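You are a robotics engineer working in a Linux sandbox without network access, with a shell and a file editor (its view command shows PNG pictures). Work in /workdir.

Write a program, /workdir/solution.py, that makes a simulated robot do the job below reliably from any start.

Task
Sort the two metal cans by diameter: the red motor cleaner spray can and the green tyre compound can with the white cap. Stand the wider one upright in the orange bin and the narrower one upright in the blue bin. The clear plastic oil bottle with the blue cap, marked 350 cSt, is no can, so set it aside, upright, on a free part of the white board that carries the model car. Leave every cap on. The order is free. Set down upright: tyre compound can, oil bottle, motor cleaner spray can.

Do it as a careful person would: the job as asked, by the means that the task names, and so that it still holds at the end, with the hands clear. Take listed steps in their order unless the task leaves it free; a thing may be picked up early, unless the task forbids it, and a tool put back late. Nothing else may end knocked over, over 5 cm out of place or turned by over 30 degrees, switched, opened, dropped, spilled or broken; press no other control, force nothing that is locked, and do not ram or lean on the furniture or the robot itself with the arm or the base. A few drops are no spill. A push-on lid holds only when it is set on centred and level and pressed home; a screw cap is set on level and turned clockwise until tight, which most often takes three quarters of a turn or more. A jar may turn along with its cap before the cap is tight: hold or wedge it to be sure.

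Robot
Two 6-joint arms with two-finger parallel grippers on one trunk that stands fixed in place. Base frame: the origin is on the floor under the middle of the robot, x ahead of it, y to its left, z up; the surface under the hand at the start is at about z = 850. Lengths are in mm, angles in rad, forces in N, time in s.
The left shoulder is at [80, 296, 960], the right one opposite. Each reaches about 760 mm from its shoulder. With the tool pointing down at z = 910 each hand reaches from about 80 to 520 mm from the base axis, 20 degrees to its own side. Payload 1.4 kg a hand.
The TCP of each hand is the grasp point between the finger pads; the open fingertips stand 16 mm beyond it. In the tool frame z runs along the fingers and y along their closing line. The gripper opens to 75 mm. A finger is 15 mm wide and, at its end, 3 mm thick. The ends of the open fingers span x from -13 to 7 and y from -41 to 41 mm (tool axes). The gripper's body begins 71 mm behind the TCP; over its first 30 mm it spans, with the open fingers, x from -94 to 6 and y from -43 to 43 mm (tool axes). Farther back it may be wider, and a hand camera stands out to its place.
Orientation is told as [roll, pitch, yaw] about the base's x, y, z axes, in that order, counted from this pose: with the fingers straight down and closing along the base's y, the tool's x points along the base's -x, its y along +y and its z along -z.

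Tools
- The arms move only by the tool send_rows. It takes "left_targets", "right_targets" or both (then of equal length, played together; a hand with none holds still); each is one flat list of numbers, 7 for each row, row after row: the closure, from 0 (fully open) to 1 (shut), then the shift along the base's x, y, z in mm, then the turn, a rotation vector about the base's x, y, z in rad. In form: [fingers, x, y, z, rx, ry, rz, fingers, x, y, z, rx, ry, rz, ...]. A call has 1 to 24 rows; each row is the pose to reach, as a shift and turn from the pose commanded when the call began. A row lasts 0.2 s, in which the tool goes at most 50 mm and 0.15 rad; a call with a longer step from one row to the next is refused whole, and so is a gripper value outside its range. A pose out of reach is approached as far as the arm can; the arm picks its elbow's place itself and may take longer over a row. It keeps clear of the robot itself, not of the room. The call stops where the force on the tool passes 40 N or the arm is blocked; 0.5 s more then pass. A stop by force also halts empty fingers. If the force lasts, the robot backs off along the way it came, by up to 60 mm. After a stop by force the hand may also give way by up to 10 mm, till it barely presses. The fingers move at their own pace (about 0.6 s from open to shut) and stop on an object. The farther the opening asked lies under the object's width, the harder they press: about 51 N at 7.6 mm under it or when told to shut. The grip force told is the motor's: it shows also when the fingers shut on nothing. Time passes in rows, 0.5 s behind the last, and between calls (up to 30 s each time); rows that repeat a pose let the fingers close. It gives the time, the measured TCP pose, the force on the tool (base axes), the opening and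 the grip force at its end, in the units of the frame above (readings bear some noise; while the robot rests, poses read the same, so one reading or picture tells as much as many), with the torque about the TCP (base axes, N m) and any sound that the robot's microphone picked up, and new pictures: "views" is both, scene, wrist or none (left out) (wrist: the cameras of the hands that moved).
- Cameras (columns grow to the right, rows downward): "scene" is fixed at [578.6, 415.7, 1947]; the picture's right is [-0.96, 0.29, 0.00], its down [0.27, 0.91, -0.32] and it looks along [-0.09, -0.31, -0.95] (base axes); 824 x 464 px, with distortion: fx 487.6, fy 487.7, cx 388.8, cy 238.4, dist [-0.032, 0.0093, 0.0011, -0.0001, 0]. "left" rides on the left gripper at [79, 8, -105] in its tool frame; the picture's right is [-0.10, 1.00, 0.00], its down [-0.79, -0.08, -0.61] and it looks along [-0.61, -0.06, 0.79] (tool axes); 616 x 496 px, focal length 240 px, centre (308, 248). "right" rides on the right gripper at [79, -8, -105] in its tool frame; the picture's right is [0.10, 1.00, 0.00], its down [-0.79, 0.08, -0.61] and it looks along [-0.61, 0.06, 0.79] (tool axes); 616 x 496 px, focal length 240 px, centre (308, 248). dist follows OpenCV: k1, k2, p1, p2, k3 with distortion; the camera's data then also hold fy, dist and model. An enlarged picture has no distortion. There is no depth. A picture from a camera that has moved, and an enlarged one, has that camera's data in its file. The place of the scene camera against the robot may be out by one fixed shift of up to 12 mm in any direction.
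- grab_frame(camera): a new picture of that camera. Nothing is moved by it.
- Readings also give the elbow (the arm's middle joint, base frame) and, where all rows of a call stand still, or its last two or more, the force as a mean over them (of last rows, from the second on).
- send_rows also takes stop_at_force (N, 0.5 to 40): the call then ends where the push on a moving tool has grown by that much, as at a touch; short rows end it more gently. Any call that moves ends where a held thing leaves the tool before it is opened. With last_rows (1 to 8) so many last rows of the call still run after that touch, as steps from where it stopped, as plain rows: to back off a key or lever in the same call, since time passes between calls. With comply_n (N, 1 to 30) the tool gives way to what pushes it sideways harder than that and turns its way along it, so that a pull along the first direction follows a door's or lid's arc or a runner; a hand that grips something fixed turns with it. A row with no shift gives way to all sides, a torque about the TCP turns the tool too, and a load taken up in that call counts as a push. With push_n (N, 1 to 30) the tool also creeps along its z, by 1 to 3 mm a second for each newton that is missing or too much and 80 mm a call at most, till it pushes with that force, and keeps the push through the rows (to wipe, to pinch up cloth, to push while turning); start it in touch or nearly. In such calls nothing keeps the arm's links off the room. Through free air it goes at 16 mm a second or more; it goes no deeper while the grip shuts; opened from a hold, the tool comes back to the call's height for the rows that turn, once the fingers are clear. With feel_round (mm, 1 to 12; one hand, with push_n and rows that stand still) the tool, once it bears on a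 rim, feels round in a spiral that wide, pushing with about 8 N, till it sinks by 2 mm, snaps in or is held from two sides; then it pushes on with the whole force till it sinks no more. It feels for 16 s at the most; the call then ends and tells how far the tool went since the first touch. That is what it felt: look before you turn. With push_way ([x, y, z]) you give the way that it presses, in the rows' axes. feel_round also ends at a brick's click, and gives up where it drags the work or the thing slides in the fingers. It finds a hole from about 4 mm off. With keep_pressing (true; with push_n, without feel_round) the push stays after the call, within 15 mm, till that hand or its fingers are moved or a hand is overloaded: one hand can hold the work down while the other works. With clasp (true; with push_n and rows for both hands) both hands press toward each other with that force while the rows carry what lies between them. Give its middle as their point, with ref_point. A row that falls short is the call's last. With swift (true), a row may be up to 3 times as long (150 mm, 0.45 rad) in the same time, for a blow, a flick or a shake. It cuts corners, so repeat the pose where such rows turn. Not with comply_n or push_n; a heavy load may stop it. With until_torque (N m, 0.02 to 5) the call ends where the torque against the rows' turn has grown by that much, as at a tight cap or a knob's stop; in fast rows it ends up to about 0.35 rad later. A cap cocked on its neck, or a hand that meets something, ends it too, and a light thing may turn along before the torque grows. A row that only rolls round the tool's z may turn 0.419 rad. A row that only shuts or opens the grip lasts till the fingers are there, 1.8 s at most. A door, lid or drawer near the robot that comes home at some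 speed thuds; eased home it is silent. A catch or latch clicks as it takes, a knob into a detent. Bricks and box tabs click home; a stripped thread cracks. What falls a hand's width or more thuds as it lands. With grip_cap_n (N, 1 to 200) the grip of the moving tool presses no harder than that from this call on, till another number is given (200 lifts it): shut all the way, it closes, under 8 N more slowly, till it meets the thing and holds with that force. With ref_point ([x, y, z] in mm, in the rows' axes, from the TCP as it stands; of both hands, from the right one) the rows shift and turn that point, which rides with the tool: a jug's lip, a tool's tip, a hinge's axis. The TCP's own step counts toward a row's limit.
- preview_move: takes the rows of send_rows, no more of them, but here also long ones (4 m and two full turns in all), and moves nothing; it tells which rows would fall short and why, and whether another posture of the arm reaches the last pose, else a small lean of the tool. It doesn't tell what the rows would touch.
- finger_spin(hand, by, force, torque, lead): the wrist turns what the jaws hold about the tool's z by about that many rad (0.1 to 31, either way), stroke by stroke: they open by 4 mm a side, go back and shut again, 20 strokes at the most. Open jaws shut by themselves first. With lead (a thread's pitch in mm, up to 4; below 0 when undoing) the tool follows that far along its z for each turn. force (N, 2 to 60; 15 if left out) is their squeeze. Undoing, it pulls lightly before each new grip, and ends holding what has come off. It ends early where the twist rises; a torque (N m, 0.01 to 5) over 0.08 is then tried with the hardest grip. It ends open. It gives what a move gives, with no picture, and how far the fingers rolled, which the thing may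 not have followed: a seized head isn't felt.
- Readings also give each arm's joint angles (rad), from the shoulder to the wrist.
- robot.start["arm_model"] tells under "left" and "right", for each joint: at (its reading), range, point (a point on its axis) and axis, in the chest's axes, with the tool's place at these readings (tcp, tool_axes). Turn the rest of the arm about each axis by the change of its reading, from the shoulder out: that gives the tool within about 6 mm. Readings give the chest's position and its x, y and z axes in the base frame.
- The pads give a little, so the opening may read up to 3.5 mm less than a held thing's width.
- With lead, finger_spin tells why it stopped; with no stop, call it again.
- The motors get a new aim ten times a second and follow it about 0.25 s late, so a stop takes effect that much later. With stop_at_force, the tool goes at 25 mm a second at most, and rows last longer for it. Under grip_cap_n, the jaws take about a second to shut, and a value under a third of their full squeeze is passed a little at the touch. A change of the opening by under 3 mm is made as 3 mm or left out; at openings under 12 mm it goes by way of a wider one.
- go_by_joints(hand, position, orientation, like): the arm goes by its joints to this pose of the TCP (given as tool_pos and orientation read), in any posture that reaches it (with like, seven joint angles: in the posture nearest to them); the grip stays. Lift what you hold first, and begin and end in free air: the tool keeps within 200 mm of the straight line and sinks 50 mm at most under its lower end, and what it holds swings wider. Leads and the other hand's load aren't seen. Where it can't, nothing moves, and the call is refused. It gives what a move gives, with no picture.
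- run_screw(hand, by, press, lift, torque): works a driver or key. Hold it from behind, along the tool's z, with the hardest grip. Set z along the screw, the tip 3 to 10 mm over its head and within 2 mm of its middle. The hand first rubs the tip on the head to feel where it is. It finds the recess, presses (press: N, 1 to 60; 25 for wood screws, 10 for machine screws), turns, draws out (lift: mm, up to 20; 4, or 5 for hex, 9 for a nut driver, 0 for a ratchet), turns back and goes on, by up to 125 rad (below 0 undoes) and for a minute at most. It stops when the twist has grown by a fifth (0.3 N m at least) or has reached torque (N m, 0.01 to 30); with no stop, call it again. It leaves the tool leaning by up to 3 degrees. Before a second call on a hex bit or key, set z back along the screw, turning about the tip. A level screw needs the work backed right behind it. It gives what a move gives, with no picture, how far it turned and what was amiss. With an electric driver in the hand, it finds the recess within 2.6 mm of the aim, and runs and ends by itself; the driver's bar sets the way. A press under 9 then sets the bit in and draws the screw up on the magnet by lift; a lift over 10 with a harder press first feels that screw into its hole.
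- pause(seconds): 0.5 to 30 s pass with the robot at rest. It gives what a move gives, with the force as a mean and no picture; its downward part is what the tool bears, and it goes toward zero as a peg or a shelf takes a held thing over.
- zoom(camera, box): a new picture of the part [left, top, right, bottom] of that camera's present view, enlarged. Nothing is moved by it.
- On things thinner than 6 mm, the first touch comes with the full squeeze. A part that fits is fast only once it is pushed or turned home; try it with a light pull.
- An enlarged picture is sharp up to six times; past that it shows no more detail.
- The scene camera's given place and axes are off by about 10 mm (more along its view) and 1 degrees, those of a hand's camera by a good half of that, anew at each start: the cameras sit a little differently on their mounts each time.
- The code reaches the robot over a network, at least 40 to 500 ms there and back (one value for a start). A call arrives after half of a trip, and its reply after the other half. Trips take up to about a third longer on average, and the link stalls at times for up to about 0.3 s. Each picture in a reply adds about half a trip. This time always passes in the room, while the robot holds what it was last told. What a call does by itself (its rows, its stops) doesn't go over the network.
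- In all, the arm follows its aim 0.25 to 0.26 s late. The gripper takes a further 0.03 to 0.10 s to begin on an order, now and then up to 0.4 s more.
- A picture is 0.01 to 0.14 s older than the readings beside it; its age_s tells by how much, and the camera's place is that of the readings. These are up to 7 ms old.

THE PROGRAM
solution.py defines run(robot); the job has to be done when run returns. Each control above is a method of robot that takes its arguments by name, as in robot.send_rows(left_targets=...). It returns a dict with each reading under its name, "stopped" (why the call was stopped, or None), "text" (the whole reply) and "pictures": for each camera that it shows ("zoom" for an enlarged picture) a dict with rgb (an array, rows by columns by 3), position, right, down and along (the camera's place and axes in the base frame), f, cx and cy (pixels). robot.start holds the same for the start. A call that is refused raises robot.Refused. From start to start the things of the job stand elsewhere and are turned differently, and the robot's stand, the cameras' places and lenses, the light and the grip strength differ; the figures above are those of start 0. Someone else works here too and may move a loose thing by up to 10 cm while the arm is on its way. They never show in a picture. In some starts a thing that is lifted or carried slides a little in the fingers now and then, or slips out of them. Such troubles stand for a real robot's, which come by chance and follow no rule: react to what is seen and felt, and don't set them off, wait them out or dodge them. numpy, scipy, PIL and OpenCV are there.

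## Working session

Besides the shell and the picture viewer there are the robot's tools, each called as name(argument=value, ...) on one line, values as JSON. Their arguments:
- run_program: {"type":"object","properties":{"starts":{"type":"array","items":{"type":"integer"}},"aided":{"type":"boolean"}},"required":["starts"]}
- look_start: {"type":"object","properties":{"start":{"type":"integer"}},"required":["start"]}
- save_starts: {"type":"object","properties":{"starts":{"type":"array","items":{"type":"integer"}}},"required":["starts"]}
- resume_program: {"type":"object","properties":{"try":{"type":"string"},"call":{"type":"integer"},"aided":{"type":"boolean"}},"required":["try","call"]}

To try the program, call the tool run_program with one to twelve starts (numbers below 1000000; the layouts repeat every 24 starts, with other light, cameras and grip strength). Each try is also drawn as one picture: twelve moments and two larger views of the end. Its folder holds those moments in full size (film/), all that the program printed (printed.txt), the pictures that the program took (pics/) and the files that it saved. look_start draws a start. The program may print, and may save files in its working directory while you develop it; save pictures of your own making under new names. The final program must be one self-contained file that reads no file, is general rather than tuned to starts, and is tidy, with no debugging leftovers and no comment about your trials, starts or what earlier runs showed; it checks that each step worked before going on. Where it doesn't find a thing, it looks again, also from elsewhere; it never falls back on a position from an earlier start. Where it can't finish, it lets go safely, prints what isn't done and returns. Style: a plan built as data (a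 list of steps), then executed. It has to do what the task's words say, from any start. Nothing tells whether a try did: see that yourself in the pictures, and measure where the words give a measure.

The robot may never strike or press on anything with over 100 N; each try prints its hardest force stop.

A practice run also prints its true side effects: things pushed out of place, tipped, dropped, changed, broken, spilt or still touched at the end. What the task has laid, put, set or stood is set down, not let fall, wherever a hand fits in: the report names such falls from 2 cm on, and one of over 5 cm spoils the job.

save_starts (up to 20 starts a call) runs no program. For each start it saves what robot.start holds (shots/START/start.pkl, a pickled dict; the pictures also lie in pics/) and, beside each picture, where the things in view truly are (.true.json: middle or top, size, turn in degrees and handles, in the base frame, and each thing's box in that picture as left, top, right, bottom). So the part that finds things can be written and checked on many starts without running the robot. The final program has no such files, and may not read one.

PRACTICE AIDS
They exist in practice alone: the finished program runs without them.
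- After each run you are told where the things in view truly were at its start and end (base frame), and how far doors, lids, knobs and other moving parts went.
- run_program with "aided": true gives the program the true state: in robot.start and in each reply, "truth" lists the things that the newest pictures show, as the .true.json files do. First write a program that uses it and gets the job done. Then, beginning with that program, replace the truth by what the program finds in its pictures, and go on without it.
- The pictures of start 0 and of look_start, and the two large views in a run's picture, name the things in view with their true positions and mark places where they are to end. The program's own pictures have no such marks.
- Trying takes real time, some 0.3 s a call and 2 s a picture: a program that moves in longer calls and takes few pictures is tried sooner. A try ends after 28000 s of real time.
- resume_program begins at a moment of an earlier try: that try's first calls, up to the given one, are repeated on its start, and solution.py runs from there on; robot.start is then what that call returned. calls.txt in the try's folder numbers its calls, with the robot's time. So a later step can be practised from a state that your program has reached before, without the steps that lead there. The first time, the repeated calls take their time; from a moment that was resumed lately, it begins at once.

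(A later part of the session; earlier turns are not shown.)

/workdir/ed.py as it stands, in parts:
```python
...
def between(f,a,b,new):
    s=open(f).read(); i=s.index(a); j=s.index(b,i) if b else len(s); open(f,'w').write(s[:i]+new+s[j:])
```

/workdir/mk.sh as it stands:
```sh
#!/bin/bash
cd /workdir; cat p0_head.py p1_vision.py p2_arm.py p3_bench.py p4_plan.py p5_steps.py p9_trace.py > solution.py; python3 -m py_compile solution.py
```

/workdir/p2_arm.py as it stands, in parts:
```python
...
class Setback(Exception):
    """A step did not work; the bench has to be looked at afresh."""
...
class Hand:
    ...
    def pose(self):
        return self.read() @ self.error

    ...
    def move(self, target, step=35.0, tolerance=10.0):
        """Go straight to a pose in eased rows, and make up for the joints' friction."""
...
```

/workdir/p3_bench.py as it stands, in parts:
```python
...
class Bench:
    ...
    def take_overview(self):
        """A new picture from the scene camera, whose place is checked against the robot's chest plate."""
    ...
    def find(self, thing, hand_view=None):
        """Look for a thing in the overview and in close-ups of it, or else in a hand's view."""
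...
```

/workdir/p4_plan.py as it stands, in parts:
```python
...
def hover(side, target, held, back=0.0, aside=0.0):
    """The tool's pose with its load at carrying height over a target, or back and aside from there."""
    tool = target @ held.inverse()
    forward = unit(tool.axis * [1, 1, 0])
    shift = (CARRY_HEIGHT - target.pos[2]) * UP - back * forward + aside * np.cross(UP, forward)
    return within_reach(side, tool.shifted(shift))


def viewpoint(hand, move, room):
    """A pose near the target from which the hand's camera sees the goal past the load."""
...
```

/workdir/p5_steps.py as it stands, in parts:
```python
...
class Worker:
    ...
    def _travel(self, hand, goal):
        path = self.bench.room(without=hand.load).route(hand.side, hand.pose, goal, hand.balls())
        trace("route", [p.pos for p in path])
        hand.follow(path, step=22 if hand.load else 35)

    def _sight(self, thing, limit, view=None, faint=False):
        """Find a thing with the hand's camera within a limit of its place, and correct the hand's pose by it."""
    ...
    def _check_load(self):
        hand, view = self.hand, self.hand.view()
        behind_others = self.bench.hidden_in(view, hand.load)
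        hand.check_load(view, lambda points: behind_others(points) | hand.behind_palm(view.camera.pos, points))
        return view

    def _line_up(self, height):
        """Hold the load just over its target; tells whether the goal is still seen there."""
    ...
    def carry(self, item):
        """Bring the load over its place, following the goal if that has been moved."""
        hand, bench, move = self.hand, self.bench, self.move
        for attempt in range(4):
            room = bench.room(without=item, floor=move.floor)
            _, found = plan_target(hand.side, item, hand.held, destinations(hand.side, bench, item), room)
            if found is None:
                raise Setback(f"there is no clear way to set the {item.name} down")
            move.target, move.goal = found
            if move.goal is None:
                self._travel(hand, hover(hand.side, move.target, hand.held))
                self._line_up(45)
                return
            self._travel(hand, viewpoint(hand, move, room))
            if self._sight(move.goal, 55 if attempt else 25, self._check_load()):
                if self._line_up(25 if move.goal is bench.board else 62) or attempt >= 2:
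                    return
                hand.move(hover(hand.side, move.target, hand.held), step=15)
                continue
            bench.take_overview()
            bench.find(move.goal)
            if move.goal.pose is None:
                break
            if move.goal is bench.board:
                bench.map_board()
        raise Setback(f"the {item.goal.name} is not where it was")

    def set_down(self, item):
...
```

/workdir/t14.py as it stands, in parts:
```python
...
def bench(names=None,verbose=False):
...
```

View /workdir/runs/027_start249/film.png

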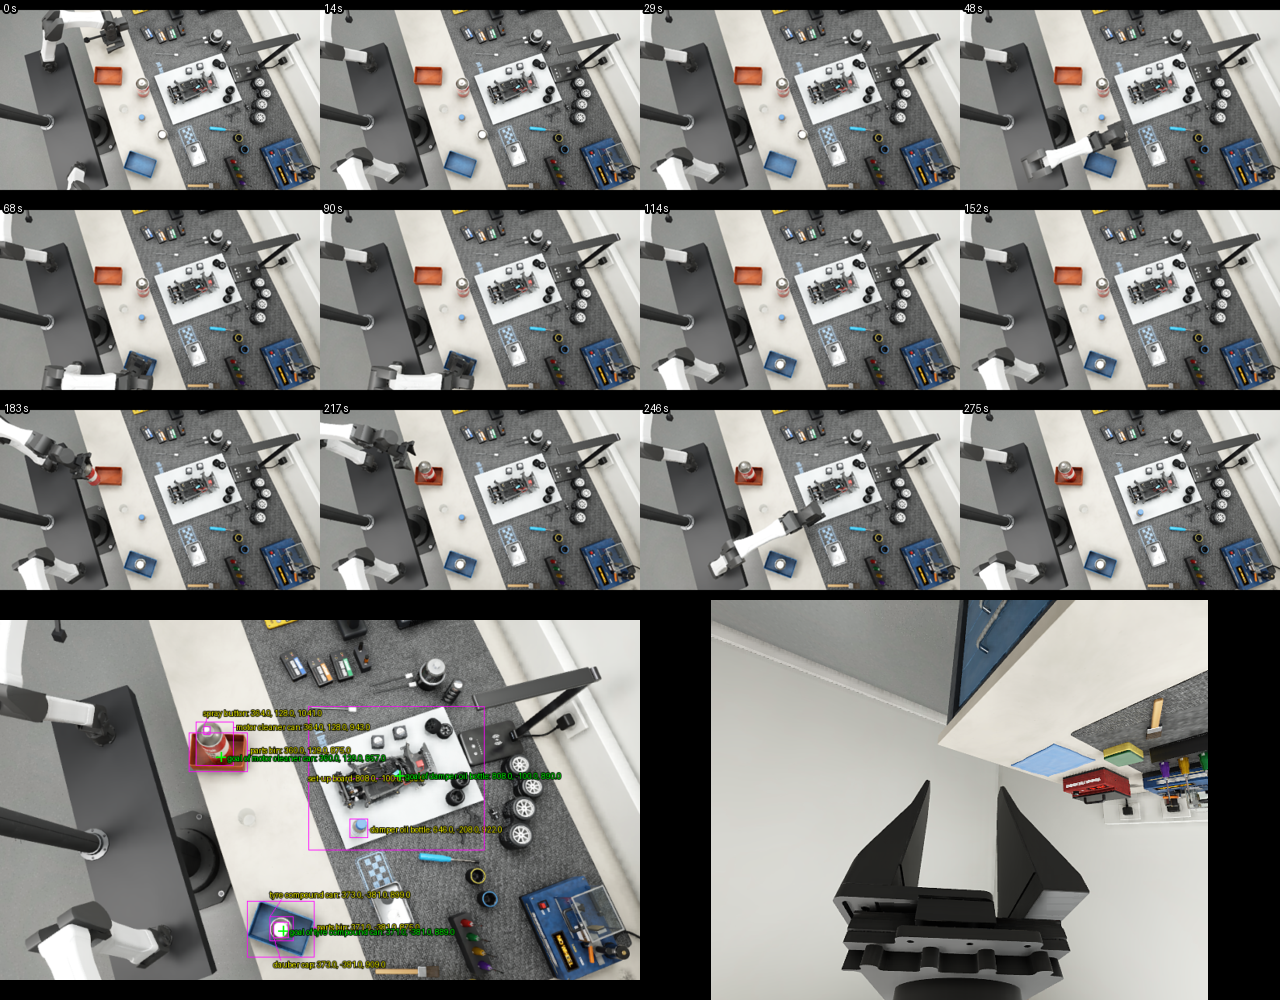

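View /workdir/runs/027_start254/film.png

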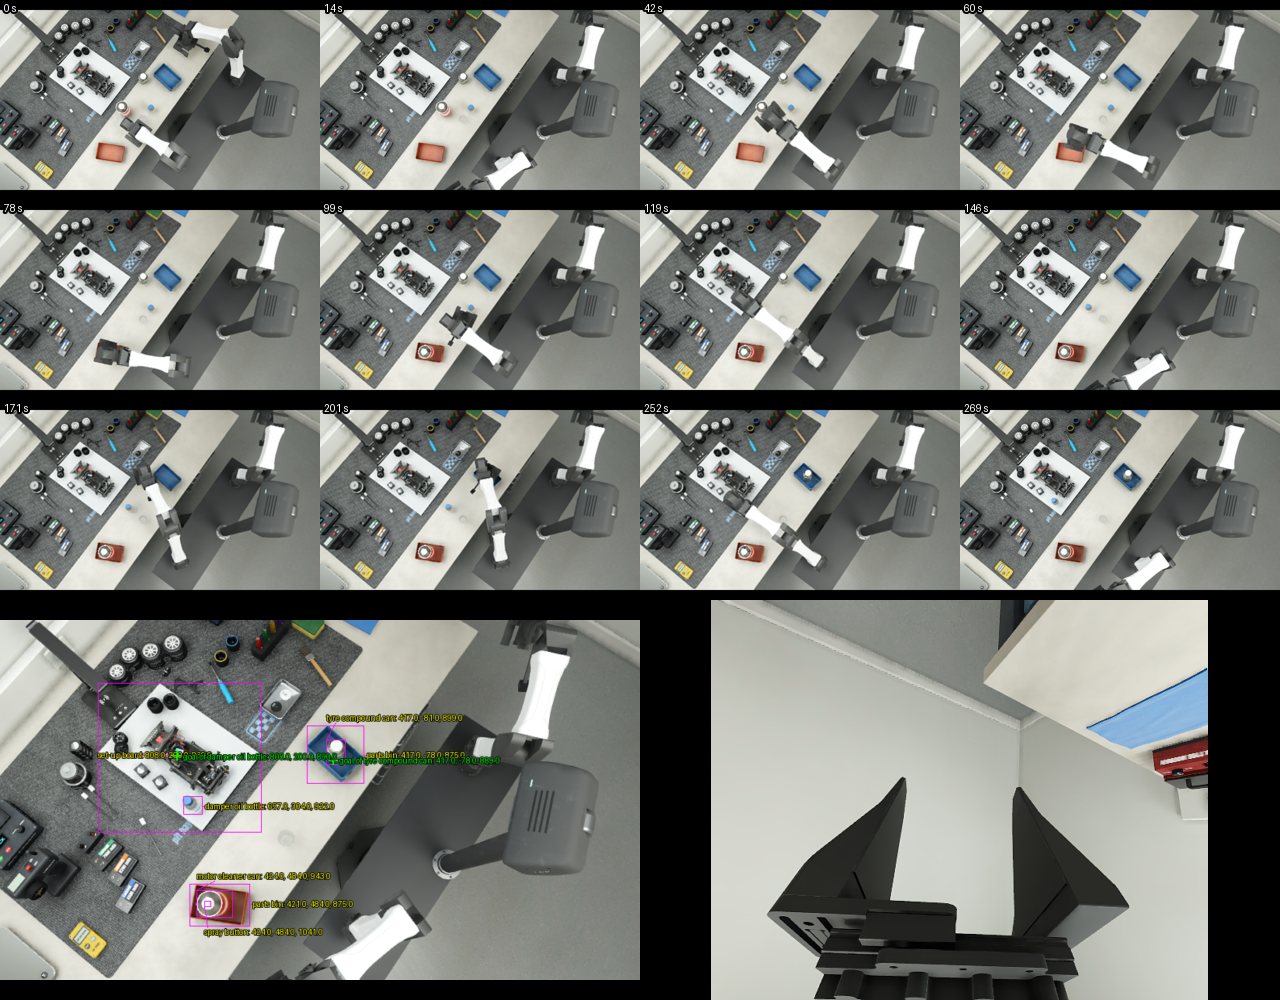

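```bash
cd /workdir && python3 - <<'EOF'
import cv2,numpy as np,glob
fs=['runs/027_start242/pics/%d_zoom.png'%i for i in (202,216,217,218)]
import os
fs=[f for f in sorted(glob.glob('runs/027_start242/pics/2*_zoom.png'))][-12:]
ims=[cv2.resize(cv2.imread(f),(200,200),interpolation=cv2.INTER_AREA) for f in fs]
a=np.vstack([np.hstack(ims[:6]),np.hstack(ims[6:])])
fs=['runs/027_start254/pics/%d_left.png'%i for i in (119,123,126,132,135,139)]
b=[cv2.resize(cv2.imread(f),(400,322),interpolation=cv2.INTER_AREA) for f in fs]
cv2.imwrite('/tmp/a.png',np.vstack([a,np.hstack(b[:3]),np.hstack(b[3:])]))
EOF
```

```text
(no output)
```

View /tmp/a.png

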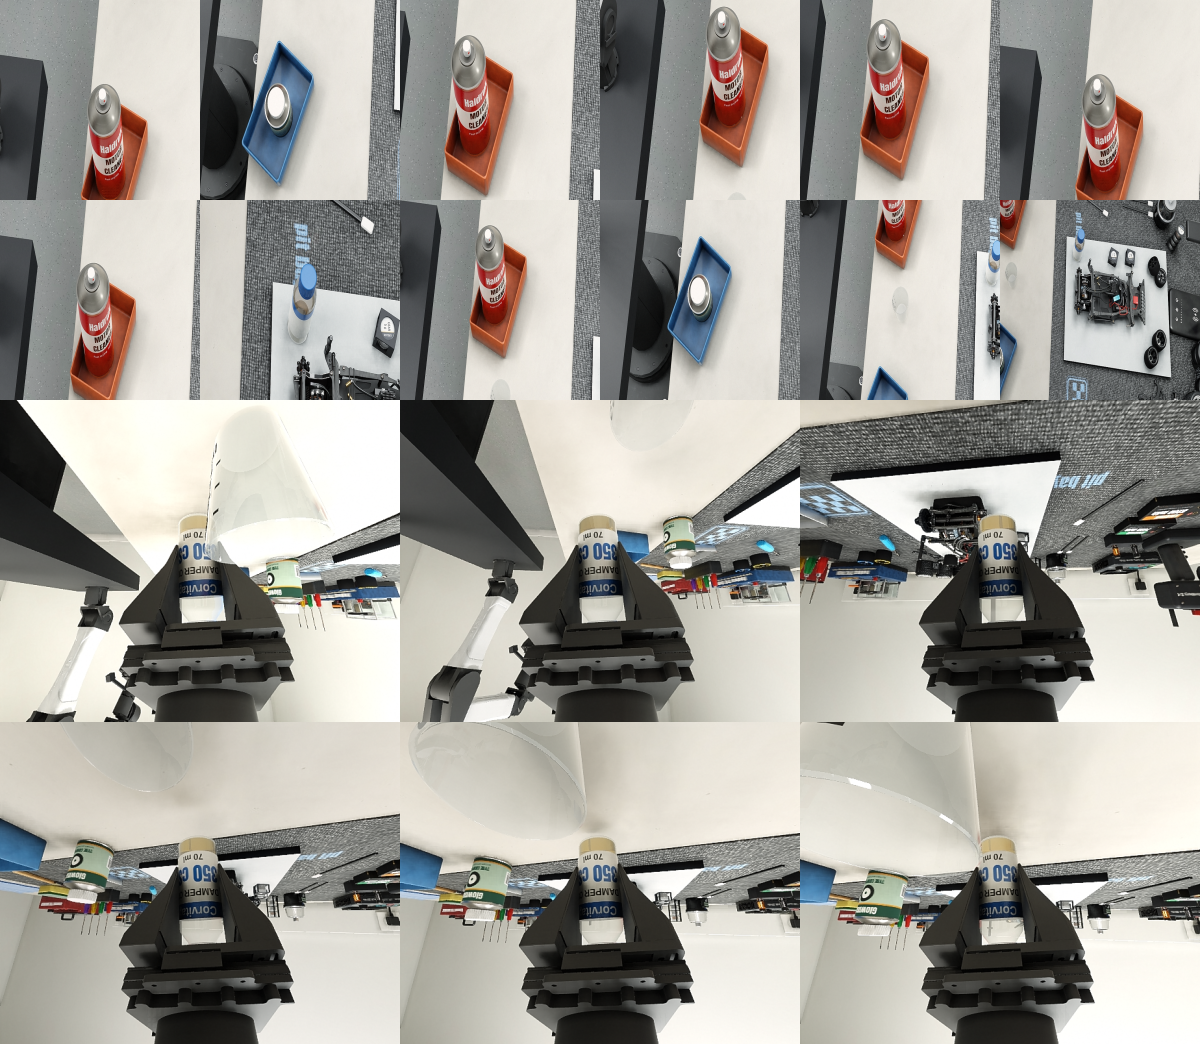

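```bash
cd /workdir && cat > /tmp/e1.py <<'EOF'
from ed import *
between('p5_steps.py', '''            self._travel(hand, viewpoint(hand, move, room))
''', '''        raise Setback(f"the {item.goal.name} is not where it was")
''', '''            self._travel(hand, viewpoint(hand, move, room))
            on_board, expected = move.goal is bench.board, move.goal.pose
            if self._sight(move.goal, 55 if attempt else 40 if on_board else 25, self._check_load()):
                if self._line_up(25 if on_board else 62) or attempt >= 2:
                    return
                hand.move(hover(hand.side, move.target, hand.held), step=15)
                continue
            bench.take_overview()
            bench.find(move.goal)
            if move.goal.pose is None or (on_board and np.linalg.norm(move.goal.pose.pos - expected.pos) > 20):
                break
''')
EOF
cat ed.py; PYTHONPATH=. python3 /tmp/e1.py && ./mk.sh && sed -n '/def carry/,/def set_down/p' p5_steps.py
```

```text
def sub(f,a,b,n=1):
    s=open(f).read(); assert s.count(a)>=1,(f,a); open(f,'w').write(s.replace(a,b) if n==0 else s.replace(a,b,n))
def between(f,a,b,new):
    s=open(f).read(); i=s.index(a); j=s.index(b,i) if b else len(s); open(f,'w').write(s[:i]+new+s[j:])
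    def carry(self, item):
        """Bring the load over its place, following the goal if that has been moved."""
        hand, bench, move = self.hand, self.bench, self.move
        for attempt in range(4):
            room = bench.room(without=item, floor=move.floor)
            _, found = plan_target(hand.side, item, hand.held, destinations(hand.side, bench, item), room)
            if found is None:
                raise Setback(f"there is no clear way to set the {item.name} down")
            move.target, move.goal = found
            if move.goal is None:
                self._travel(hand, hover(hand.side, move.target, hand.held))
                self._line_up(45)
                return
            self._travel(hand, viewpoint(hand, move, room))
            on_board, expected = move.goal is bench.board, move.goal.pose
            if self._sight(move.goal, 55 if attempt else 40 if on_board else 25, self._check_load()):
                if self._line_up(25 if on_board else 62) or attempt >= 2:
                    return
                hand.move(hover(hand.side, move.target, hand.held), step=15)
                continue
            bench.take_overview()
            bench.find(move.goal)
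            if move.goal.pose is None or (on_board and np.linalg.norm(move.goal.pose.pos - expected.pos) > 20):
                break
        raise Setback(f"the {item.goal.name} is not where it was")

    def set_down(self, item):
```

```bash
cd /workdir && cat > /tmp/e1.py <<'EOF'
from ed import *
between('p5_steps.py', '''            on_board, expected = move.goal is bench.board, move.goal.pose
''', '''        raise Setback(f"the {item.goal.name} is not where it was")
''', '''            on_board = move.goal is bench.board
            if self._sight(move.goal, 55 if attempt else 40 if on_board else 25, self._check_load()):
                if self._line_up(25 if on_board else 62) or attempt >= 2:
                    return
                hand.move(hover(hand.side, move.target, hand.held), step=15)
            elif not on_board:
                bench.take_overview()
                bench.find(move.goal)
                if move.goal.pose is None:
                    break
''')
EOF
PYTHONPATH=. python3 /tmp/e1.py && ./mk.sh
```

```text
(no output)
```

run_program(starts=[254,249,98,100,101,102,103,104,105,108,109,111], aided=true)

```text
start 254: the program ran to its end; ended at 204 s after 173 calls; force stops 0; side effects: none; picture: runs/028_start254/film.png
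truly, at the start (base frame, mm): tyre compound can middle [527.0, 20.0, 897.0], turned -90.0 degrees; parts bin middle [415.0, -76.0, 875.0], turned -98.0 degrees; damper oil bottle middle [377.0, 144.0, 905.0], turned -164.0 degrees; set-up board middle [808.0, 200.0, 860.0], turned -90.0 degrees; motor cleaner can middle [497.0, 244.0, 939.0], turned 169.0 degrees; parts bin middle [418.0, 483.0, 875.0], turned 118.0 degrees; measuring cup middle [380.0, 220.0, 879.0], turned -90.0 degrees; oil bottle cap middle [377.0, 144.0, 955.0], turned -164.0 degrees; spray button middle [497.0, 244.0, 1037.0], slid to -0.0 (shut 0.0, open 3.0); dusting brush middle [638.0, -294.0, 858.0], turned -20.0 degrees; tools drawer middle [481.0, -400.0, 652.0], slid to 0.0 (shut 0.0, open 380.0); spur gear middle [660.0, -154.0, 859.0], turned -90.0 degrees; parts tray middle [660.0, -130.0, 863.0], turned -90.0 degrees; spur gear middle [660.0, -104.0, 859.0], turned -90.0 degrees; dauber cap middle [526.0, 20.0, 907.0], turned -90.0 degrees; rear axle middle [649.0, 192.0, 904.0], turned to 0.0 degrees (shut 0.0, open 360.0)
truly, at the end (base frame, mm): tyre compound can middle [416.0, -79.0, 899.0], turned -146.0 degrees; parts bin middle [417.0, -78.0, 875.0], turned -98.0 degrees; damper oil bottle middle [656.0, 306.0, 922.0], turned -81.0 degrees; set-up board middle [808.0, 200.0, 860.0], turned -90.0 degrees; motor cleaner can middle [427.0, 486.0, 943.0], turned -158.0 degrees; parts bin middle [425.0, 487.0, 875.0], turned 118.0 degrees; spray button middle [427.0, 486.0, 1041.0], slid to -0.0 (shut 0.0, open 3.0)
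truly, parts that move: spray button slides from 0 (shut) to 3 (open) mm: -0 at the start, -0 to -0 on the way, -0 at the end; tools drawer slides from 0 (shut) to 380 (open) mm: 0 at the start, 0 to 0 on the way, 0 at the end; rear axle turns from 0 (shut) to 360 (open) degrees: 0 at the start, 0 to 0 on the way, 0 at the end; wheel hub turns from 0 (shut) to 360 (open) degrees: 0 at the start, 0 to 0 on the way, 0 at the end; pinion gear turns from 0 (shut) to 360 (open) degrees: -0 at the start, -0 to -0 on the way, -0 at the end; lap timer reset key slides from 0 (shut) to 1 (open) mm: -0 at the start, -0 to -0 on the way, -0 at the end
Done: the tyre compound can (54 mm across) stands in its place, the blue bin.
Done: the motor cleaner spray can (66 mm across) stands in its place, the orange bin.
Done: the oil bottle (39 mm across) stands in its place, the white board.

start 249: the program ran to its end; ended at 267 s after 208 calls; force stops 0; side effects: none; picture: runs/028_start249/film.png
truly, at the start (base frame, mm): tyre compound can middle [527.0, -280.0, 897.0], turned -90.0 degrees; parts bin middle [370.0, -381.0, 875.0], turned -129.0 degrees; damper oil bottle middle [456.0, -164.0, 905.0], turned -28.0 degrees; set-up board middle [808.0, -100.0, 860.0], turned -90.0 degrees; motor cleaner can middle [512.0, -16.0, 939.0], turned -44.0 degrees; parts bin middle [356.0, 131.0, 875.0], turned -111.0 degrees; battery pack middle [650.0, 320.0, 862.0], turned -83.0 degrees; lap timer reset key middle [658.0, 477.0, 866.0], slid to -0.0 (shut 0.0, open 1.0); battery pack middle [718.0, 275.0, 862.0], turned -86.0 degrees; lap timer start key middle [658.0, 503.0, 866.0], slid to -0.0 (shut 0.0, open 1.0); pocket lap timer middle [670.0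, 490.0, 859.0], turned -90.0 degrees; tools drawer middle [481.0, -700.0, 652.0], slid to 0.0 (shut 0.0, open 380.0); cleaning swab middle [715.0, 152.0, 855.0], turned -22.0 degrees; spray button middle [512.0, -16.0, 1037.0], slid to -0.0 (shut 0.0, open 3.0); measuring cup middle [380.0, -80.0, 879.0], turned -90.0 degrees; battery pack middle [785.0, 270.0, 862.0], turned -93.0 degrees
truly, at the end (base frame, mm): tyre compound can middle [373.0, -379.0, 899.0], turned -42.0 degrees; parts bin middle [370.0, -381.0, 875.0], turned -129.0 degrees; damper oil bottle middle [650.0, -209.0, 922.0], turned -38.0 degrees; set-up board middle [808.0, -100.0, 860.0], turned -90.0 degrees; motor cleaner can middle [364.0, 128.0, 943.0], turned -47.0 degrees; parts bin middle [360.0, 128.0, 875.0], turned -111.0 degrees; dauber cap middle [373.0, -379.0, 909.0], turned -42.0 degrees; spray button middle [364.0, 128.0, 1041.0], slid to -0.0 (shut 0.0, open 3.0)
truly, parts that move: lap timer reset key slides from 0 (shut) to 1 (open) mm: -0 at the start, -0 to -0 on the way, -0 at the end; lap timer start key slides from 0 (shut) to 1 (open) mm: -0 at the start, -0 to -0 on the way, -0 at the end; tools drawer slides from 0 (shut) to 380 (open) mm: 0 at the start, 0 to 0 on the way, 0 at the end; spray button slides from 0 (shut) to 3 (open) mm: -0 at the start, -0 to -0 on the way, -0 at the end; wheel hub turns from 0 (shut) to 360 (open) degrees: 0 at the start, 0 to 0 on the way, 0 at the end; rear axle turns from 0 (shut) to 360 (open) degrees: 0 at the start, 0 to 0 on the way, 0 at the end; pinion gear turns from 0 (shut) to 360 (open) degrees: -0 at the start, -0 to -0 on the way, -0 at the end
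Setback: the motor cleaner spray can is not where it was.
Done: the tyre compound can (54 mm across) stands in its place, the blue bin.
Done: the motor cleaner spray can (66 mm across) stands in its place, the orange bin.
Done: the oil bottle (39 mm across) stands in its place, the white board.

start 98: the program ran to its end; ended at 319 s after 266 calls; force stops 0; side effects: motor cleaner tipped; parts bin was pushed out of place; picture: runs/028_start98/film.png
truly, at the start (base frame, mm): tyre compound can middle [527.0, -80.0, 897.0], turned -90.0 degrees; parts bin middle [345.0, -77.0, 875.0], turned 155.0 degrees; damper oil bottle middle [527.0, 60.0, 905.0], turned 129.0 degrees; set-up board middle [808.0, 100.0, 860.0], turned -90.0 degrees; motor cleaner can middle [516.0, 145.0, 939.0], turned 8.0 degrees; parts bin middle [350.0, 278.0, 875.0], turned 164.0 degrees; measuring cup middle [380.0, 120.0, 879.0], turned -90.0 degrees; spray button middle [516.0, 145.0, 1037.0], slid to -0.0 (shut 0.0, open 3.0); cleaning swab middle [715.0, 352.0, 855.0], turned -22.0 degrees; oil bottle cap middle [527.0, 60.0, 955.0], turned 129.0 degrees; dauber cap middle [526.0, -80.0, 907.0], turned -90.0 degrees; rear axle middle [649.0, 92.0, 904.0], turned to 0.0 degrees (shut 0.0, open 360.0); battery pack middle [650.0, 520.0, 862.0], turned -83.0 degrees; spur gear middle [660.0, -254.0, 859.0], turned -90.0 degrees; dusting brush middle [638.0, -394.0, 858.0], turned -20.0 degrees; parts tray middle [660.0, -230.0, 863.0], turned -90.0 degrees
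truly, at the end (base frame, mm): tyre compound can middle [350.0, -76.0, 899.0], turned -121.0 degrees; parts bin middle [347.0, -76.0, 875.0], turned 155.0 degrees; damper oil bottle middle [654.0, 210.0, 922.0], turned 166.0 degrees; set-up board middle [808.0, 100.0, 860.0], turned -90.0 degrees; motor cleaner can middle [365.0, 338.0, 916.0], turned 26.0 degrees; parts bin middle [356.0, 360.0, 875.0], turned 177.0 degrees; spray button middle [384.0, 248.0, 950.0], slid to -0.0 (shut 0.0, open 3.0)
truly, parts that move: spray button slides from 0 (shut) to 3 (open) mm: -0 at the start, -0 to -0 on the way, -0 at the end; rear axle turns from 0 (shut) to 360 (open) degrees: 0 at the start, 0 to 0 on the way, 0 at the end; wheel hub turns from 0 (shut) to 360 (open) degrees: 0 at the start, 0 to 0 on the way, 0 at the end; pinion gear turns from 0 (shut) to 360 (open) degrees: -0 at the start, -0 to -0 on the way, -0 at the end
Setback: there is no clear way to take the motor cleaner spray can.
Setback: there is no clear way to take the motor cleaner spray can.
Setback: there is no clear way to take the motor cleaner spray can.
Setback: there is no clear way to take the motor cleaner spray can.
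Setback: there is no clear way to take the motor cleaner spray can.
Setback: there is no clear way to take the motor cleaner spray can.
Setback: there is no clear way to take the motor cleaner spray can.
Setback: there is no clear way to take the motor cleaner spray can.
Done: the tyre compound can (54 mm across) stands in its place, the blue bin.
NOT done: the motor cleaner spray can does not stand in its place.
Done: the oil bottle (37 mm across) stands in its place, the white board.

start 100: the program ran to its end; ended at 379 s after 306 calls; force stops 0; side effects: none; picture: runs/028_start100/film.png
truly, at the start (base frame, mm): tyre compound can middle [527.0, 20.0, 897.0], turned -90.0 degrees; parts bin middle [378.0, -91.0, 875.0], turned -142.0 degrees; damper oil bottle middle [376.0, 143.0, 905.0], turned -95.0 degrees; set-up board middle [808.0, 200.0, 860.0], turned -90.0 degrees; motor cleaner can middle [484.0, 251.0, 939.0], turned -6.0 degrees; parts bin middle [447.0, 466.0, 875.0], turned -80.0 degrees; measuring cup middle [380.0, 220.0, 879.0], turned -90.0 degrees; oil bottle cap middle [376.0, 143.0, 955.0], turned -95.0 degrees; spray button middle [484.0, 251.0, 1037.0], slid to -0.0 (shut 0.0, open 3.0); dusting brush middle [638.0, -294.0, 858.0], turned -20.0 degrees; tools drawer middle [481.0, -400.0, 652.0], slid to 0.0 (shut 0.0, open 380.0); spur gear middle [660.0, -154.0, 859.0], turned -90.0 degrees; parts tray middle [660.0, -130.0, 863.0], turned -90.0 degrees; spur gear middle [660.0, -104.0, 859.0], turned -90.0 degrees; dauber cap middle [526.0, 20.0, 907.0], turned -90.0 degrees; rear axle middle [649.0, 192.0, 904.0], turned to 0.0 degrees (shut 0.0, open 360.0)
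truly, at the end (base frame, mm): tyre compound can middle [385.0, -84.0, 899.0], turned 11.0 degrees; parts bin middle [383.0, -88.0, 875.0], turned -142.0 degrees; damper oil bottle middle [658.0, 308.0, 922.0], turned -14.0 degrees; set-up board middle [808.0, 200.0, 860.0], turned -90.0 degrees; motor cleaner can middle [457.0, 469.0, 943.0], turned 26.0 degrees; parts bin middle [453.0, 468.0, 875.0], turned -80.0 degrees; spray button middle [457.0, 469.0, 1041.0], slid to -0.0 (shut 0.0, open 3.0)
truly, parts that move: spray button slides from 0 (shut) to 3 (open) mm: -0 at the start, -0 to -0 on the way, -0 at the end; tools drawer slides from 0 (shut) to 380 (open) mm: 0 at the start, 0 to 0 on the way, 0 at the end; rear axle turns from 0 (shut) to 360 (open) degrees: 0 at the start, 0 to 0 on the way, 0 at the end; wheel hub turns from 0 (shut) to 360 (open) degrees: 0 at the start, 0 to 0 on the way, 0 at the end; pinion gear turns from 0 (shut) to 360 (open) degrees: -0 at the start, -0 to -0 on the way, -0 at the end
Setback: the tyre compound can slipped out of the hand.
Done: the tyre compound can (52 mm across) stands in its place, the blue bin.
Done: the motor cleaner spray can (67 mm across) stands in its place, the orange bin.
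Done: the oil bottle (38 mm across) stands in its place, the white board.

start 101: the program ran to its end; ended at 223 s after 171 calls; force stops 0; side effects: none; picture: runs/028_start101/film.png
truly, at the start (base frame, mm): tyre compound can middle [527.0, -80.0, 897.0], turned -90.0 degrees; parts bin middle [331.0, -144.0, 875.0], turned 178.0 degrees; damper oil bottle middle [374.0, 35.0, 905.0], turned -119.0 degrees; set-up board middle [808.0, 100.0, 860.0], turned -90.0 degrees; motor cleaner can middle [517.0, 278.0, 939.0], turned -54.0 degrees; parts bin middle [374.0, 279.0, 875.0], turned 38.0 degrees; spray button middle [517.0, 278.0, 1037.0], slid to -0.0 (shut 0.0, open 3.0); dauber cap middle [526.0, -80.0, 907.0], turned -90.0 degrees; spur gear middle [660.0, -254.0, 859.0], turned -90.0 degrees; parts tray middle [660.0, -230.0, 863.0], turned -90.0 degrees; spur gear middle [660.0, -204.0, 859.0], turned -90.0 degrees; measuring cup middle [380.0, 120.0, 879.0], turned -90.0 degrees; battery pack middle [650.0, 520.0, 862.0], turned -83.0 degrees; oil bottle cap middle [374.0, 35.0, 955.0], turned -119.0 degrees; battery pack middle [718.0, 475.0, 862.0], turned -86.0 degrees; cleaning swab middle [715.0, 352.0, 855.0], turned -22.0 degrees
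truly, at the end (base frame, mm): tyre compound can middle [338.0, -141.0, 899.0], turned -115.0 degrees; parts bin middle [335.0, -142.0, 875.0], turned 178.0 degrees; damper oil bottle middle [645.0, 204.0, 922.0], turned -98.0 degrees; set-up board middle [808.0, 100.0, 860.0], turned -90.0 degrees; motor cleaner can middle [387.0, 277.0, 943.0], turned -50.0 degrees; parts bin middle [386.0, 277.0, 875.0], turned 38.0 degrees; spray button middle [387.0, 277.0, 1041.0], slid to -0.0 (shut 0.0, open 3.0)
truly, parts that move: spray button slides from 0 (shut) to 3 (open) mm: -0 at the start, -0 to -0 on the way, -0 at the end; wheel hub turns from 0 (shut) to 360 (open) degrees: 0 at the start, 0 to 0 on the way, 0 at the end; pinion gear turns from 0 (shut) to 360 (open) degrees: -0 at the start, -0 to -0 on the way, -0 at the end; rear axle turns from 0 (shut) to 360 (open) degrees: 0 at the start, 0 to 0 on the way, 0 at the end; lap timer reset key slides from 0 (shut) to 1 (open) mm: -0 at the start, -0 to -0 on the way, -0 at the end; lap timer start key slides from 0 (shut) to 1 (open) mm: -0 at the start, -0 to -0 on the way, -0 at the end
Done: the tyre compound can (54 mm across) stands in its place, the blue bin.
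Done: the motor cleaner spray can (66 mm across) stands in its place, the orange bin.
Done: the oil bottle (37 mm across) stands in its place, the white board.

start 102: the program ran to its end; ended at 219 s after 174 calls; force stops 0; side effects: none; picture: runs/028_start102/film.png
truly, at the start (base frame, mm): tyre compound can middle [527.0, -280.0, 897.0], turned -90.0 degrees; parts bin middle [439.0, -390.0, 875.0], turned 83.0 degrees; damper oil bottle middle [455.0, -100.0, 905.0], turned -41.0 degrees; set-up board middle [808.0, -100.0, 860.0], turned -90.0 degrees; motor cleaner can middle [487.0, 151.0, 939.0], turned 8.0 degrees; parts bin middle [350.0, 173.0, 875.0], turned 174.0 degrees; dauber cap middle [526.0, -280.0, 907.0], turned -90.0 degrees; spray button middle [487.0, 151.0, 1037.0], slid to -0.0 (shut 0.0, open 3.0); measuring cup middle [380.0, -80.0, 879.0], turned -90.0 degrees; battery pack middle [650.0, 320.0, 862.0], turned -83.0 degrees; oil bottle cap middle [455.0, -100.0, 955.0], turned -41.0 degrees; lap timer reset key middle [658.0, 477.0, 866.0], slid to -0.0 (shut 0.0, open 1.0); battery pack middle [718.0, 275.0, 862.0], turned -86.0 degrees; lap timer start key middle [658.0, 503.0, 866.0], slid to -0.0 (shut 0.0, open 1.0); pocket lap timer middle [670.0, 490.0, 859.0], turned -90.0 degrees; cleaning swab middle [715.0, 152.0, 855.0], turned -22.0 degrees
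truly, at the end (base frame, mm): tyre compound can middle [440.0, -393.0, 899.0], turned -179.0 degrees; parts bin middle [439.0, -390.0, 875.0], turned 83.0 degrees; damper oil bottle middle [650.0, -209.0, 922.0], turned -33.0 degrees; set-up board middle [808.0, -100.0, 860.0], turned -90.0 degrees; motor cleaner can middle [356.0, 170.0, 943.0], turned 10.0 degrees; parts bin middle [354.0, 172.0, 875.0], turned 173.0 degrees; dauber cap middle [440.0, -393.0, 909.0], turned -179.0 degrees; spray button middle [356.0, 170.0, 1041.0], slid to -0.0 (shut 0.0, open 3.0)
truly, parts that move: spray button slides from 0 (shut) to 3 (open) mm: -0 at the start, -0 to -0 on the way, -0 at the end; lap timer reset key slides from 0 (shut) to 1 (open) mm: -0 at the start, -0 to -0 on the way, -0 at the end; lap timer start key slides from 0 (shut) to 1 (open) mm: -0 at the start, -0 to -0 on the way, -0 at the end; wheel hub turns from 0 (shut) to 360 (open) degrees: 0 at the start, 0 to 0 on the way, 0 at the end; rear axle turns from 0 (shut) to 360 (open) degrees: 0 at the start, 0 to 0 on the way, 0 at the end; pinion gear turns from 0 (shut) to 360 (open) degrees: -0 at the start, -0 to -0 on the way, -0 at the end
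Done: the tyre compound can (54 mm across) stands in its place, the blue bin.
Done: the motor cleaner spray can (66 mm across) stands in its place, the orange bin.
Done: the oil bottle (37 mm across) stands in its place, the white board.

start 103: the program ran to its end; ended at 275 s after 191 calls; force stops 0; side effects: none; picture: runs/028_start103/film.png
truly, at the start (base frame, mm): tyre compound can middle [527.0, -30.0, 897.0], turned -90.0 degrees; parts bin middle [403.0, 45.0, 875.0], turned 6.0 degrees; damper oil bottle middle [533.0, 66.0, 905.0], turned -8.0 degrees; set-up board middle [808.0, 150.0, 860.0], turned -90.0 degrees; motor cleaner can middle [519.0, 275.0, 941.0], turned -1.0 degrees; parts bin middle [481.0, 386.0, 877.0], turned -102.0 degrees; measuring cup middle [380.0, 170.0, 879.0], turned -90.0 degrees; dusting brush middle [638.0, -344.0, 858.0], turned -20.0 degrees; spray button middle [515.0, 275.0, 1038.0], slid to -0.0 (shut 0.0, open 3.0); spur gear middle [660.0, -204.0, 859.0], turned -90.0 degrees; tools drawer middle [481.0, -450.0, 652.0], slid to 0.0 (shut 0.0, open 380.0); parts tray middle [660.0, -180.0, 863.0], turned -90.0 degrees; spur gear middle [660.0, -154.0, 859.0], turned -90.0 degrees; dauber cap middle [526.0, -30.0, 907.0], turned -90.0 degrees; oil bottle cap middle [531.0, 66.0, 956.0], turned -8.0 degrees; rear axle middle [649.0, 142.0, 904.0], turned to 0.0 degrees (shut 0.0, open 360.0)
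truly, at the end (base frame, mm): tyre compound can middle [407.0, 48.0, 899.0], turned -118.0 degrees; parts bin middle [406.0, 48.0, 875.0], turned 6.0 degrees; damper oil bottle middle [653.0, 252.0, 922.0], turned 37.0 degrees; set-up board middle [808.0, 150.0, 860.0], turned -90.0 degrees; motor cleaner can middle [484.0, 388.0, 945.0], turned 9.0 degrees; parts bin middle [481.0, 386.0, 877.0], turned -102.0 degrees; spray button middle [482.0, 388.0, 1043.0], slid to -0.0 (shut 0.0, open 3.0)
truly, parts that move: spray button slides from 0 (shut) to 3 (open) mm: -0 at the start, -0 to -0 on the way, -0 at the end; tools drawer slides from 0 (shut) to 380 (open) mm: 0 at the start, 0 to 0 on the way, 0 at the end; rear axle turns from 0 (shut) to 360 (open) degrees: 0 at the start, 0 to 0 on the way, 0 at the end; wheel hub turns from 0 (shut) to 360 (open) degrees: 0 at the start, 0 to 0 on the way, 0 at the end; pinion gear turns from 0 (shut) to 360 (open) degrees: -0 at the start, -0 to -0 on the way, -0 at the end
Done: the tyre compound can (54 mm across) stands in its place, the blue bin.
Done: the motor cleaner spray can (68 mm across) stands in its place, the orange bin.
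Done: the oil bottle (39 mm across) stands in its place, the white board.

start 104: the program ran to its end; ended at 203 s after 176 calls; force stops 0; side effects: none; picture: runs/028_start104/film.png
truly, at the start (base frame, mm): tyre compound can middle [527.0, -280.0, 897.0], turned -90.0 degrees; parts bin middle [356.0, -215.0, 875.0], turned 94.0 degrees; damper oil bottle middle [507.0, -150.0, 905.0], turned 90.0 degrees; set-up board middle [808.0, -100.0, 860.0], turned -90.0 degrees; motor cleaner can middle [500.0, 15.0, 939.0], turned 165.0 degrees; parts bin middle [418.0, 167.0, 875.0], turned 76.0 degrees; tools drawer middle [481.0, -700.0, 652.0], slid to 0.0 (shut 0.0, open 380.0); pocket lap timer middle [670.0, 490.0, 859.0], turned -90.0 degrees; spray button middle [500.0, 15.0, 1037.0], slid to -0.0 (shut 0.0, open 3.0); cleaning swab middle [715.0, 152.0, 855.0], turned -22.0 degrees; dusting brush middle [638.0, -594.0, 858.0], turned -20.0 degrees; measuring cup middle [380.0, -80.0, 879.0], turned -90.0 degrees; dauber cap middle [526.0, -280.0, 907.0], turned -90.0 degrees; spur gear middle [660.0, -454.0, 859.0], turned -90.0 degrees; parts tray middle [660.0, -430.0, 863.0], turned -90.0 degrees; spur gear middle [660.0, -404.0, 859.0], turned -90.0 degrees
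truly, at the end (base frame, mm): tyre compound can middle [356.0, -211.0, 899.0], turned 1.0 degrees; parts bin middle [356.0, -215.0, 875.0], turned 94.0 degrees; damper oil bottle middle [646.0, -202.0, 922.0], turned 79.0 degrees; set-up board middle [808.0, -100.0, 860.0], turned -90.0 degrees; motor cleaner can middle [420.0, 166.0, 943.0], turned 178.0 degrees; parts bin middle [422.0, 166.0, 875.0], turned 76.0 degrees; dauber cap middle [356.0, -211.0, 909.0], turned 1.0 degrees
truly, parts that move: tools drawer slides from 0 (shut) to 380 (open) mm: 0 at the start, 0 to 0 on the way, 0 at the end; spray button slides from 0 (shut) to 3 (open) mm: -0 at the start, -0 to -0 on the way, -0 at the end; tyres drawer slides from 0 (shut) to 380 (open) mm: 0 at the start, 0 to 0 on the way, 0 at the end; rear axle turns from 0 (shut) to 360 (open) degrees: 0 at the start, 0 to 0 on the way, 0 at the end; wheel hub turns from 0 (shut) to 360 (open) degrees: 0 at the start, 0 to 0 on the way, 0 at the end; pinion gear turns from 0 (shut) to 360 (open) degrees: -0 at the start, -0 to -0 on the way, -0 at the end
Done: the tyre compound can (52 mm across) stands in its place, the blue bin.
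Done: the motor cleaner spray can (67 mm across) stands in its place, the orange bin.
Done: the oil bottle (37 mm across) stands in its place, the white board.

start 105: the program ran to its end; ended at 211 s after 177 calls; force stops 0; side effects: none; picture: runs/028_start105/film.png
truly, at the start (base frame, mm): tyre compound can middle [527.0, -280.0, 897.0], turned -90.0 degrees; parts bin middle [370.0, -381.0, 875.0], turned -129.0 degrees; damper oil bottle middle [456.0, -164.0, 905.0], turned -28.0 degrees; set-up board middle [808.0, -100.0, 860.0], turned -90.0 degrees; motor cleaner can middle [512.0, -16.0, 939.0], turned -44.0 degrees; parts bin middle [356.0, 131.0, 875.0], turned -111.0 degrees; battery pack middle [650.0, 320.0, 862.0], turned -83.0 degrees; lap timer reset key middle [658.0, 477.0, 866.0], slid to -0.0 (shut 0.0, open 1.0); battery pack middle [718.0, 275.0, 862.0], turned -86.0 degrees; lap timer start key middle [658.0, 503.0, 866.0], slid to -0.0 (shut 0.0, open 1.0); pocket lap timer middle [670.0, 490.0, 859.0], turned -90.0 degrees; tools drawer middle [481.0, -700.0, 652.0], slid to 0.0 (shut 0.0, open 380.0); cleaning swab middle [715.0, 152.0, 855.0], turned -22.0 degrees; spray button middle [512.0, -16.0, 1037.0], slid to -0.0 (shut 0.0, open 3.0); measuring cup middle [380.0, -80.0, 879.0], turned -90.0 degrees; battery pack middle [785.0, 270.0, 862.0], turned -93.0 degrees
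truly, at the end (base frame, mm): tyre compound can middle [373.0, -377.0, 899.0], turned -42.0 degrees; parts bin middle [371.0, -381.0, 875.0], turned -129.0 degrees; damper oil bottle middle [657.0, -205.0, 922.0], turned -39.0 degrees; set-up board middle [808.0, -100.0, 860.0], turned -90.0 degrees; motor cleaner can middle [358.0, 136.0, 943.0], turned -22.0 degrees; parts bin middle [358.0, 134.0, 875.0], turned -112.0 degrees; dauber cap middle [373.0, -377.0, 909.0], turned -42.0 degrees; spray button middle [358.0, 136.0, 1041.0], slid to -0.0 (shut 0.0, open 3.0)
truly, parts that move: lap timer reset key slides from 0 (shut) to 1 (open) mm: -0 at the start, -0 to -0 on the way, -0 at the end; lap timer start key slides from 0 (shut) to 1 (open) mm: -0 at the start, -0 to -0 on the way, -0 at the end; tools drawer slides from 0 (shut) to 380 (open) mm: 0 at the start, 0 to 0 on the way, 0 at the end; spray button slides from 0 (shut) to 3 (open) mm: -0 at the start, -0 to -0 on the way, -0 at the end; wheel hub turns from 0 (shut) to 360 (open) degrees: 0 at the start, 0 to 0 on the way, 0 at the end; rear axle turns from 0 (shut) to 360 (open) degrees: 0 at the start, 0 to 0 on the way, 0 at the end; pinion gear turns from 0 (shut) to 360 (open) degrees: -0 at the start, -0 to -0 on the way, -0 at the end
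Done: the tyre compound can (54 mm across) stands in its place, the blue bin.
Done: the motor cleaner spray can (67 mm across) stands in its place, the orange bin.
Done: the oil bottle (39 mm across) stands in its place, the white board.

start 108: the program ran to its end; ended at 235 s after 173 calls; force stops 0; side effects: none; picture: runs/028_start108/film.png
truly, at the start (base frame, mm): tyre compound can middle [527.0, 20.0, 897.0], turned -90.0 degrees; parts bin middle [390.0, -107.0, 875.0], turned -140.0 degrees; damper oil bottle middle [391.0, 156.0, 905.0], turned -113.0 degrees; set-up board middle [808.0, 200.0, 860.0], turned -90.0 degrees; motor cleaner can middle [519.0, 275.0, 941.0], turned 98.0 degrees; parts bin middle [400.0, 450.0, 875.0], turned 167.0 degrees; measuring cup middle [380.0, 220.0, 879.0], turned -90.0 degrees; oil bottle cap middle [391.0, 156.0, 955.0], turned -113.0 degrees; dusting brush middle [638.0, -294.0, 858.0], turned -20.0 degrees; spray button middle [514.0, 275.0, 1038.0], slid to -0.0 (shut 0.0, open 3.0); tools drawer middle [481.0, -400.0, 652.0], slid to 0.0 (shut 0.0, open 380.0); spur gear middle [660.0, -154.0, 859.0], turned -90.0 degrees; parts tray middle [660.0, -130.0, 863.0], turned -90.0 degrees; spur gear middle [660.0, -104.0, 859.0], turned -90.0 degrees; dauber cap middle [526.0, 20.0, 907.0], turned -90.0 degrees; rear axle middle [649.0, 192.0, 904.0], turned to 0.0 degrees (shut 0.0, open 360.0)
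truly, at the end (base frame, mm): tyre compound can middle [399.0, -103.0, 899.0], turned -59.0 degrees; parts bin middle [395.0, -104.0, 875.0], turned -140.0 degrees; damper oil bottle middle [658.0, 304.0, 922.0], turned -35.0 degrees; set-up board middle [808.0, 200.0, 860.0], turned -90.0 degrees; motor cleaner can middle [417.0, 455.0, 943.0], turned 119.0 degrees; parts bin middle [410.0, 454.0, 875.0], turned 167.0 degrees; spray button middle [417.0, 455.0, 1041.0], slid to -0.0 (shut 0.0, open 3.0)
truly, parts that move: spray button slides from 0 (shut) to 3 (open) mm: -0 at the start, -0 to -0 on the way, -0 at the end; tools drawer slides from 0 (shut) to 380 (open) mm: 0 at the start, 0 to 0 on the way, 0 at the end; rear axle turns from 0 (shut) to 360 (open) degrees: 0 at the start, 0 to 0 on the way, 0 at the end; wheel hub turns from 0 (shut) to 360 (open) degrees: 0 at the start, 0 to 0 on the way, 0 at the end; pinion gear turns from 0 (shut) to 360 (open) degrees: -0 at the start, -0 to -0 on the way, -0 at the end
Done: the tyre compound can (53 mm across) stands in its place, the blue bin.
Done: the motor cleaner spray can (69 mm across) stands in its place, the orange bin.
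Done: the oil bottle (41 mm across) stands in its place, the white board.

start 109: the program ran to its end; ended at 277 s after 174 calls; force stops 0; side effects: none; picture: runs/028_start109/film.png
truly, at the start (base frame, mm): tyre compound can middle [527.0, -80.0, 897.0], turned -90.0 degrees; parts bin middle [405.0, -169.0, 875.0], turned -163.0 degrees; damper oil bottle middle [458.0, 21.0, 905.0], turned 113.0 degrees; set-up board middle [808.0, 100.0, 860.0], turned -90.0 degrees; motor cleaner can middle [509.0, 158.0, 939.0], turned 13.0 degrees; parts bin middle [444.0, 315.0, 875.0], turned 109.0 degrees; measuring cup middle [380.0, 120.0, 879.0], turned -90.0 degrees; spray button middle [509.0, 158.0, 1037.0], slid to -0.0 (shut 0.0, open 3.0); dauber cap middle [526.0, -80.0, 907.0], turned -90.0 degrees; oil bottle cap middle [458.0, 21.0, 955.0], turned 113.0 degrees; tools drawer middle [481.0, -500.0, 652.0], slid to 0.0 (shut 0.0, open 380.0); dusting brush middle [638.0, -394.0, 858.0], turned -20.0 degrees; spur gear middle [660.0, -254.0, 859.0], turned -90.0 degrees; parts tray middle [660.0, -230.0, 863.0], turned -90.0 degrees; spur gear middle [660.0, -204.0, 859.0], turned -90.0 degrees; rear axle middle [649.0, 92.0, 904.0], turned to 0.0 degrees (shut 0.0, open 360.0)
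truly, at the end (base frame, mm): tyre compound can middle [417.0, -165.0, 899.0], turned -91.0 degrees; parts bin middle [410.0, -167.0, 875.0], turned -162.0 degrees; damper oil bottle middle [655.0, 201.0, 922.0], turned 124.0 degrees; set-up board middle [808.0, 100.0, 860.0], turned -90.0 degrees; motor cleaner can middle [455.0, 316.0, 943.0], turned 37.0 degrees; parts bin middle [450.0, 315.0, 875.0], turned 109.0 degrees; spray button middle [455.0, 316.0, 1041.0], slid to -0.0 (shut 0.0, open 3.0)
truly, parts that move: spray button slides from 0 (shut) to 3 (open) mm: -0 at the start, -0 to -0 on the way, -0 at the end; tools drawer slides from 0 (shut) to 380 (open) mm: 0 at the start, 0 to 0 on the way, 0 at the end; rear axle turns from 0 (shut) to 360 (open) degrees: 0 at the start, 0 to 0 on the way, 0 at the end; wheel hub turns from 0 (shut) to 360 (open) degrees: 0 at the start, 0 to 0 on the way, 0 at the end; pinion gear turns from 0 (shut) to 360 (open) degrees: -0 at the start, -0 to -0 on the way, -0 at the end
Done: the tyre compound can (53 mm across) stands in its place, the blue bin.
Done: the motor cleaner spray can (66 mm across) stands in its place, the orange bin.
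Done: the oil bottle (37 mm across) stands in its place, the white board.

start 111: the program ran to its end; ended at 244 s after 175 calls; force stops 0; side effects: none; picture: runs/028_start111/film.png
truly, at the start (base frame, mm): tyre compound can middle [527.0, -280.0, 897.0], turned -90.0 degrees; parts bin middle [360.0, -208.0, 875.0], turned 3.0 degrees; damper oil bottle middle [499.0, -213.0, 905.0], turned 81.0 degrees; set-up board middle [808.0, -100.0, 860.0], turned -90.0 degrees; motor cleaner can middle [516.0, -14.0, 939.0], turned 81.0 degrees; parts bin middle [339.0, 164.0, 875.0], turned 77.0 degrees; dauber cap middle [526.0, -280.0, 907.0], turned -90.0 degrees; oil bottle cap middle [499.0, -213.0, 955.0], turned 81.0 degrees; battery pack middle [650.0, 320.0, 862.0], turned -83.0 degrees; spur gear middle [660.0, -404.0, 859.0], turned -90.0 degrees; parts tray middle [660.0, -430.0, 863.0], turned -90.0 degrees; spur gear middle [660.0, -454.0, 859.0], turned -90.0 degrees; lap timer reset key middle [658.0, 477.0, 866.0], slid to -0.0 (shut 0.0, open 1.0); battery pack middle [718.0, 275.0, 862.0], turned -86.0 degrees; dusting brush middle [638.0, -594.0, 858.0], turned -20.0 degrees; measuring cup middle [380.0, -80.0, 879.0], turned -90.0 degrees
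truly, at the end (base frame, mm): tyre compound can middle [367.0, -206.0, 899.0], turned -79.0 degrees; parts bin middle [363.0, -207.0, 875.0], turned 3.0 degrees; damper oil bottle middle [660.0, -193.0, 922.0], turned 116.0 degrees; set-up board middle [808.0, -100.0, 860.0], turned -90.0 degrees; motor cleaner can middle [346.0, 160.0, 943.0], turned 91.0 degrees; parts bin middle [343.0, 162.0, 875.0], turned 77.0 degrees; spray button middle [346.0, 160.0, 1041.0], slid to -0.0 (shut 0.0, open 3.0); dauber cap middle [367.0, -206.0, 909.0], turned -79.0 degrees
truly, parts that move: lap timer reset key slides from 0 (shut) to 1 (open) mm: -0 at the start, -0 to -0 on the way, -0 at the end; spray button slides from 0 (shut) to 3 (open) mm: -0 at the start, -0 to -0 on the way, -0 at the end; wheel hub turns from 0 (shut) to 360 (open) degrees: 0 at the start, 0 to 0 on the way, 0 at the end; rear axle turns from 0 (shut) to 360 (open) degrees: 0 at the start, 0 to 0 on the way, 0 at the end; pinion gear turns from 0 (shut) to 360 (open) degrees: -0 at the start, -0 to -0 on the way, -0 at the end
Done: the tyre compound can (52 mm across) stands in its place, the blue bin.
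Done: the motor cleaner spray can (66 mm across) stands in its place, the orange bin.
Done: the oil bottle (38 mm across) stands in its place, the white board.
```

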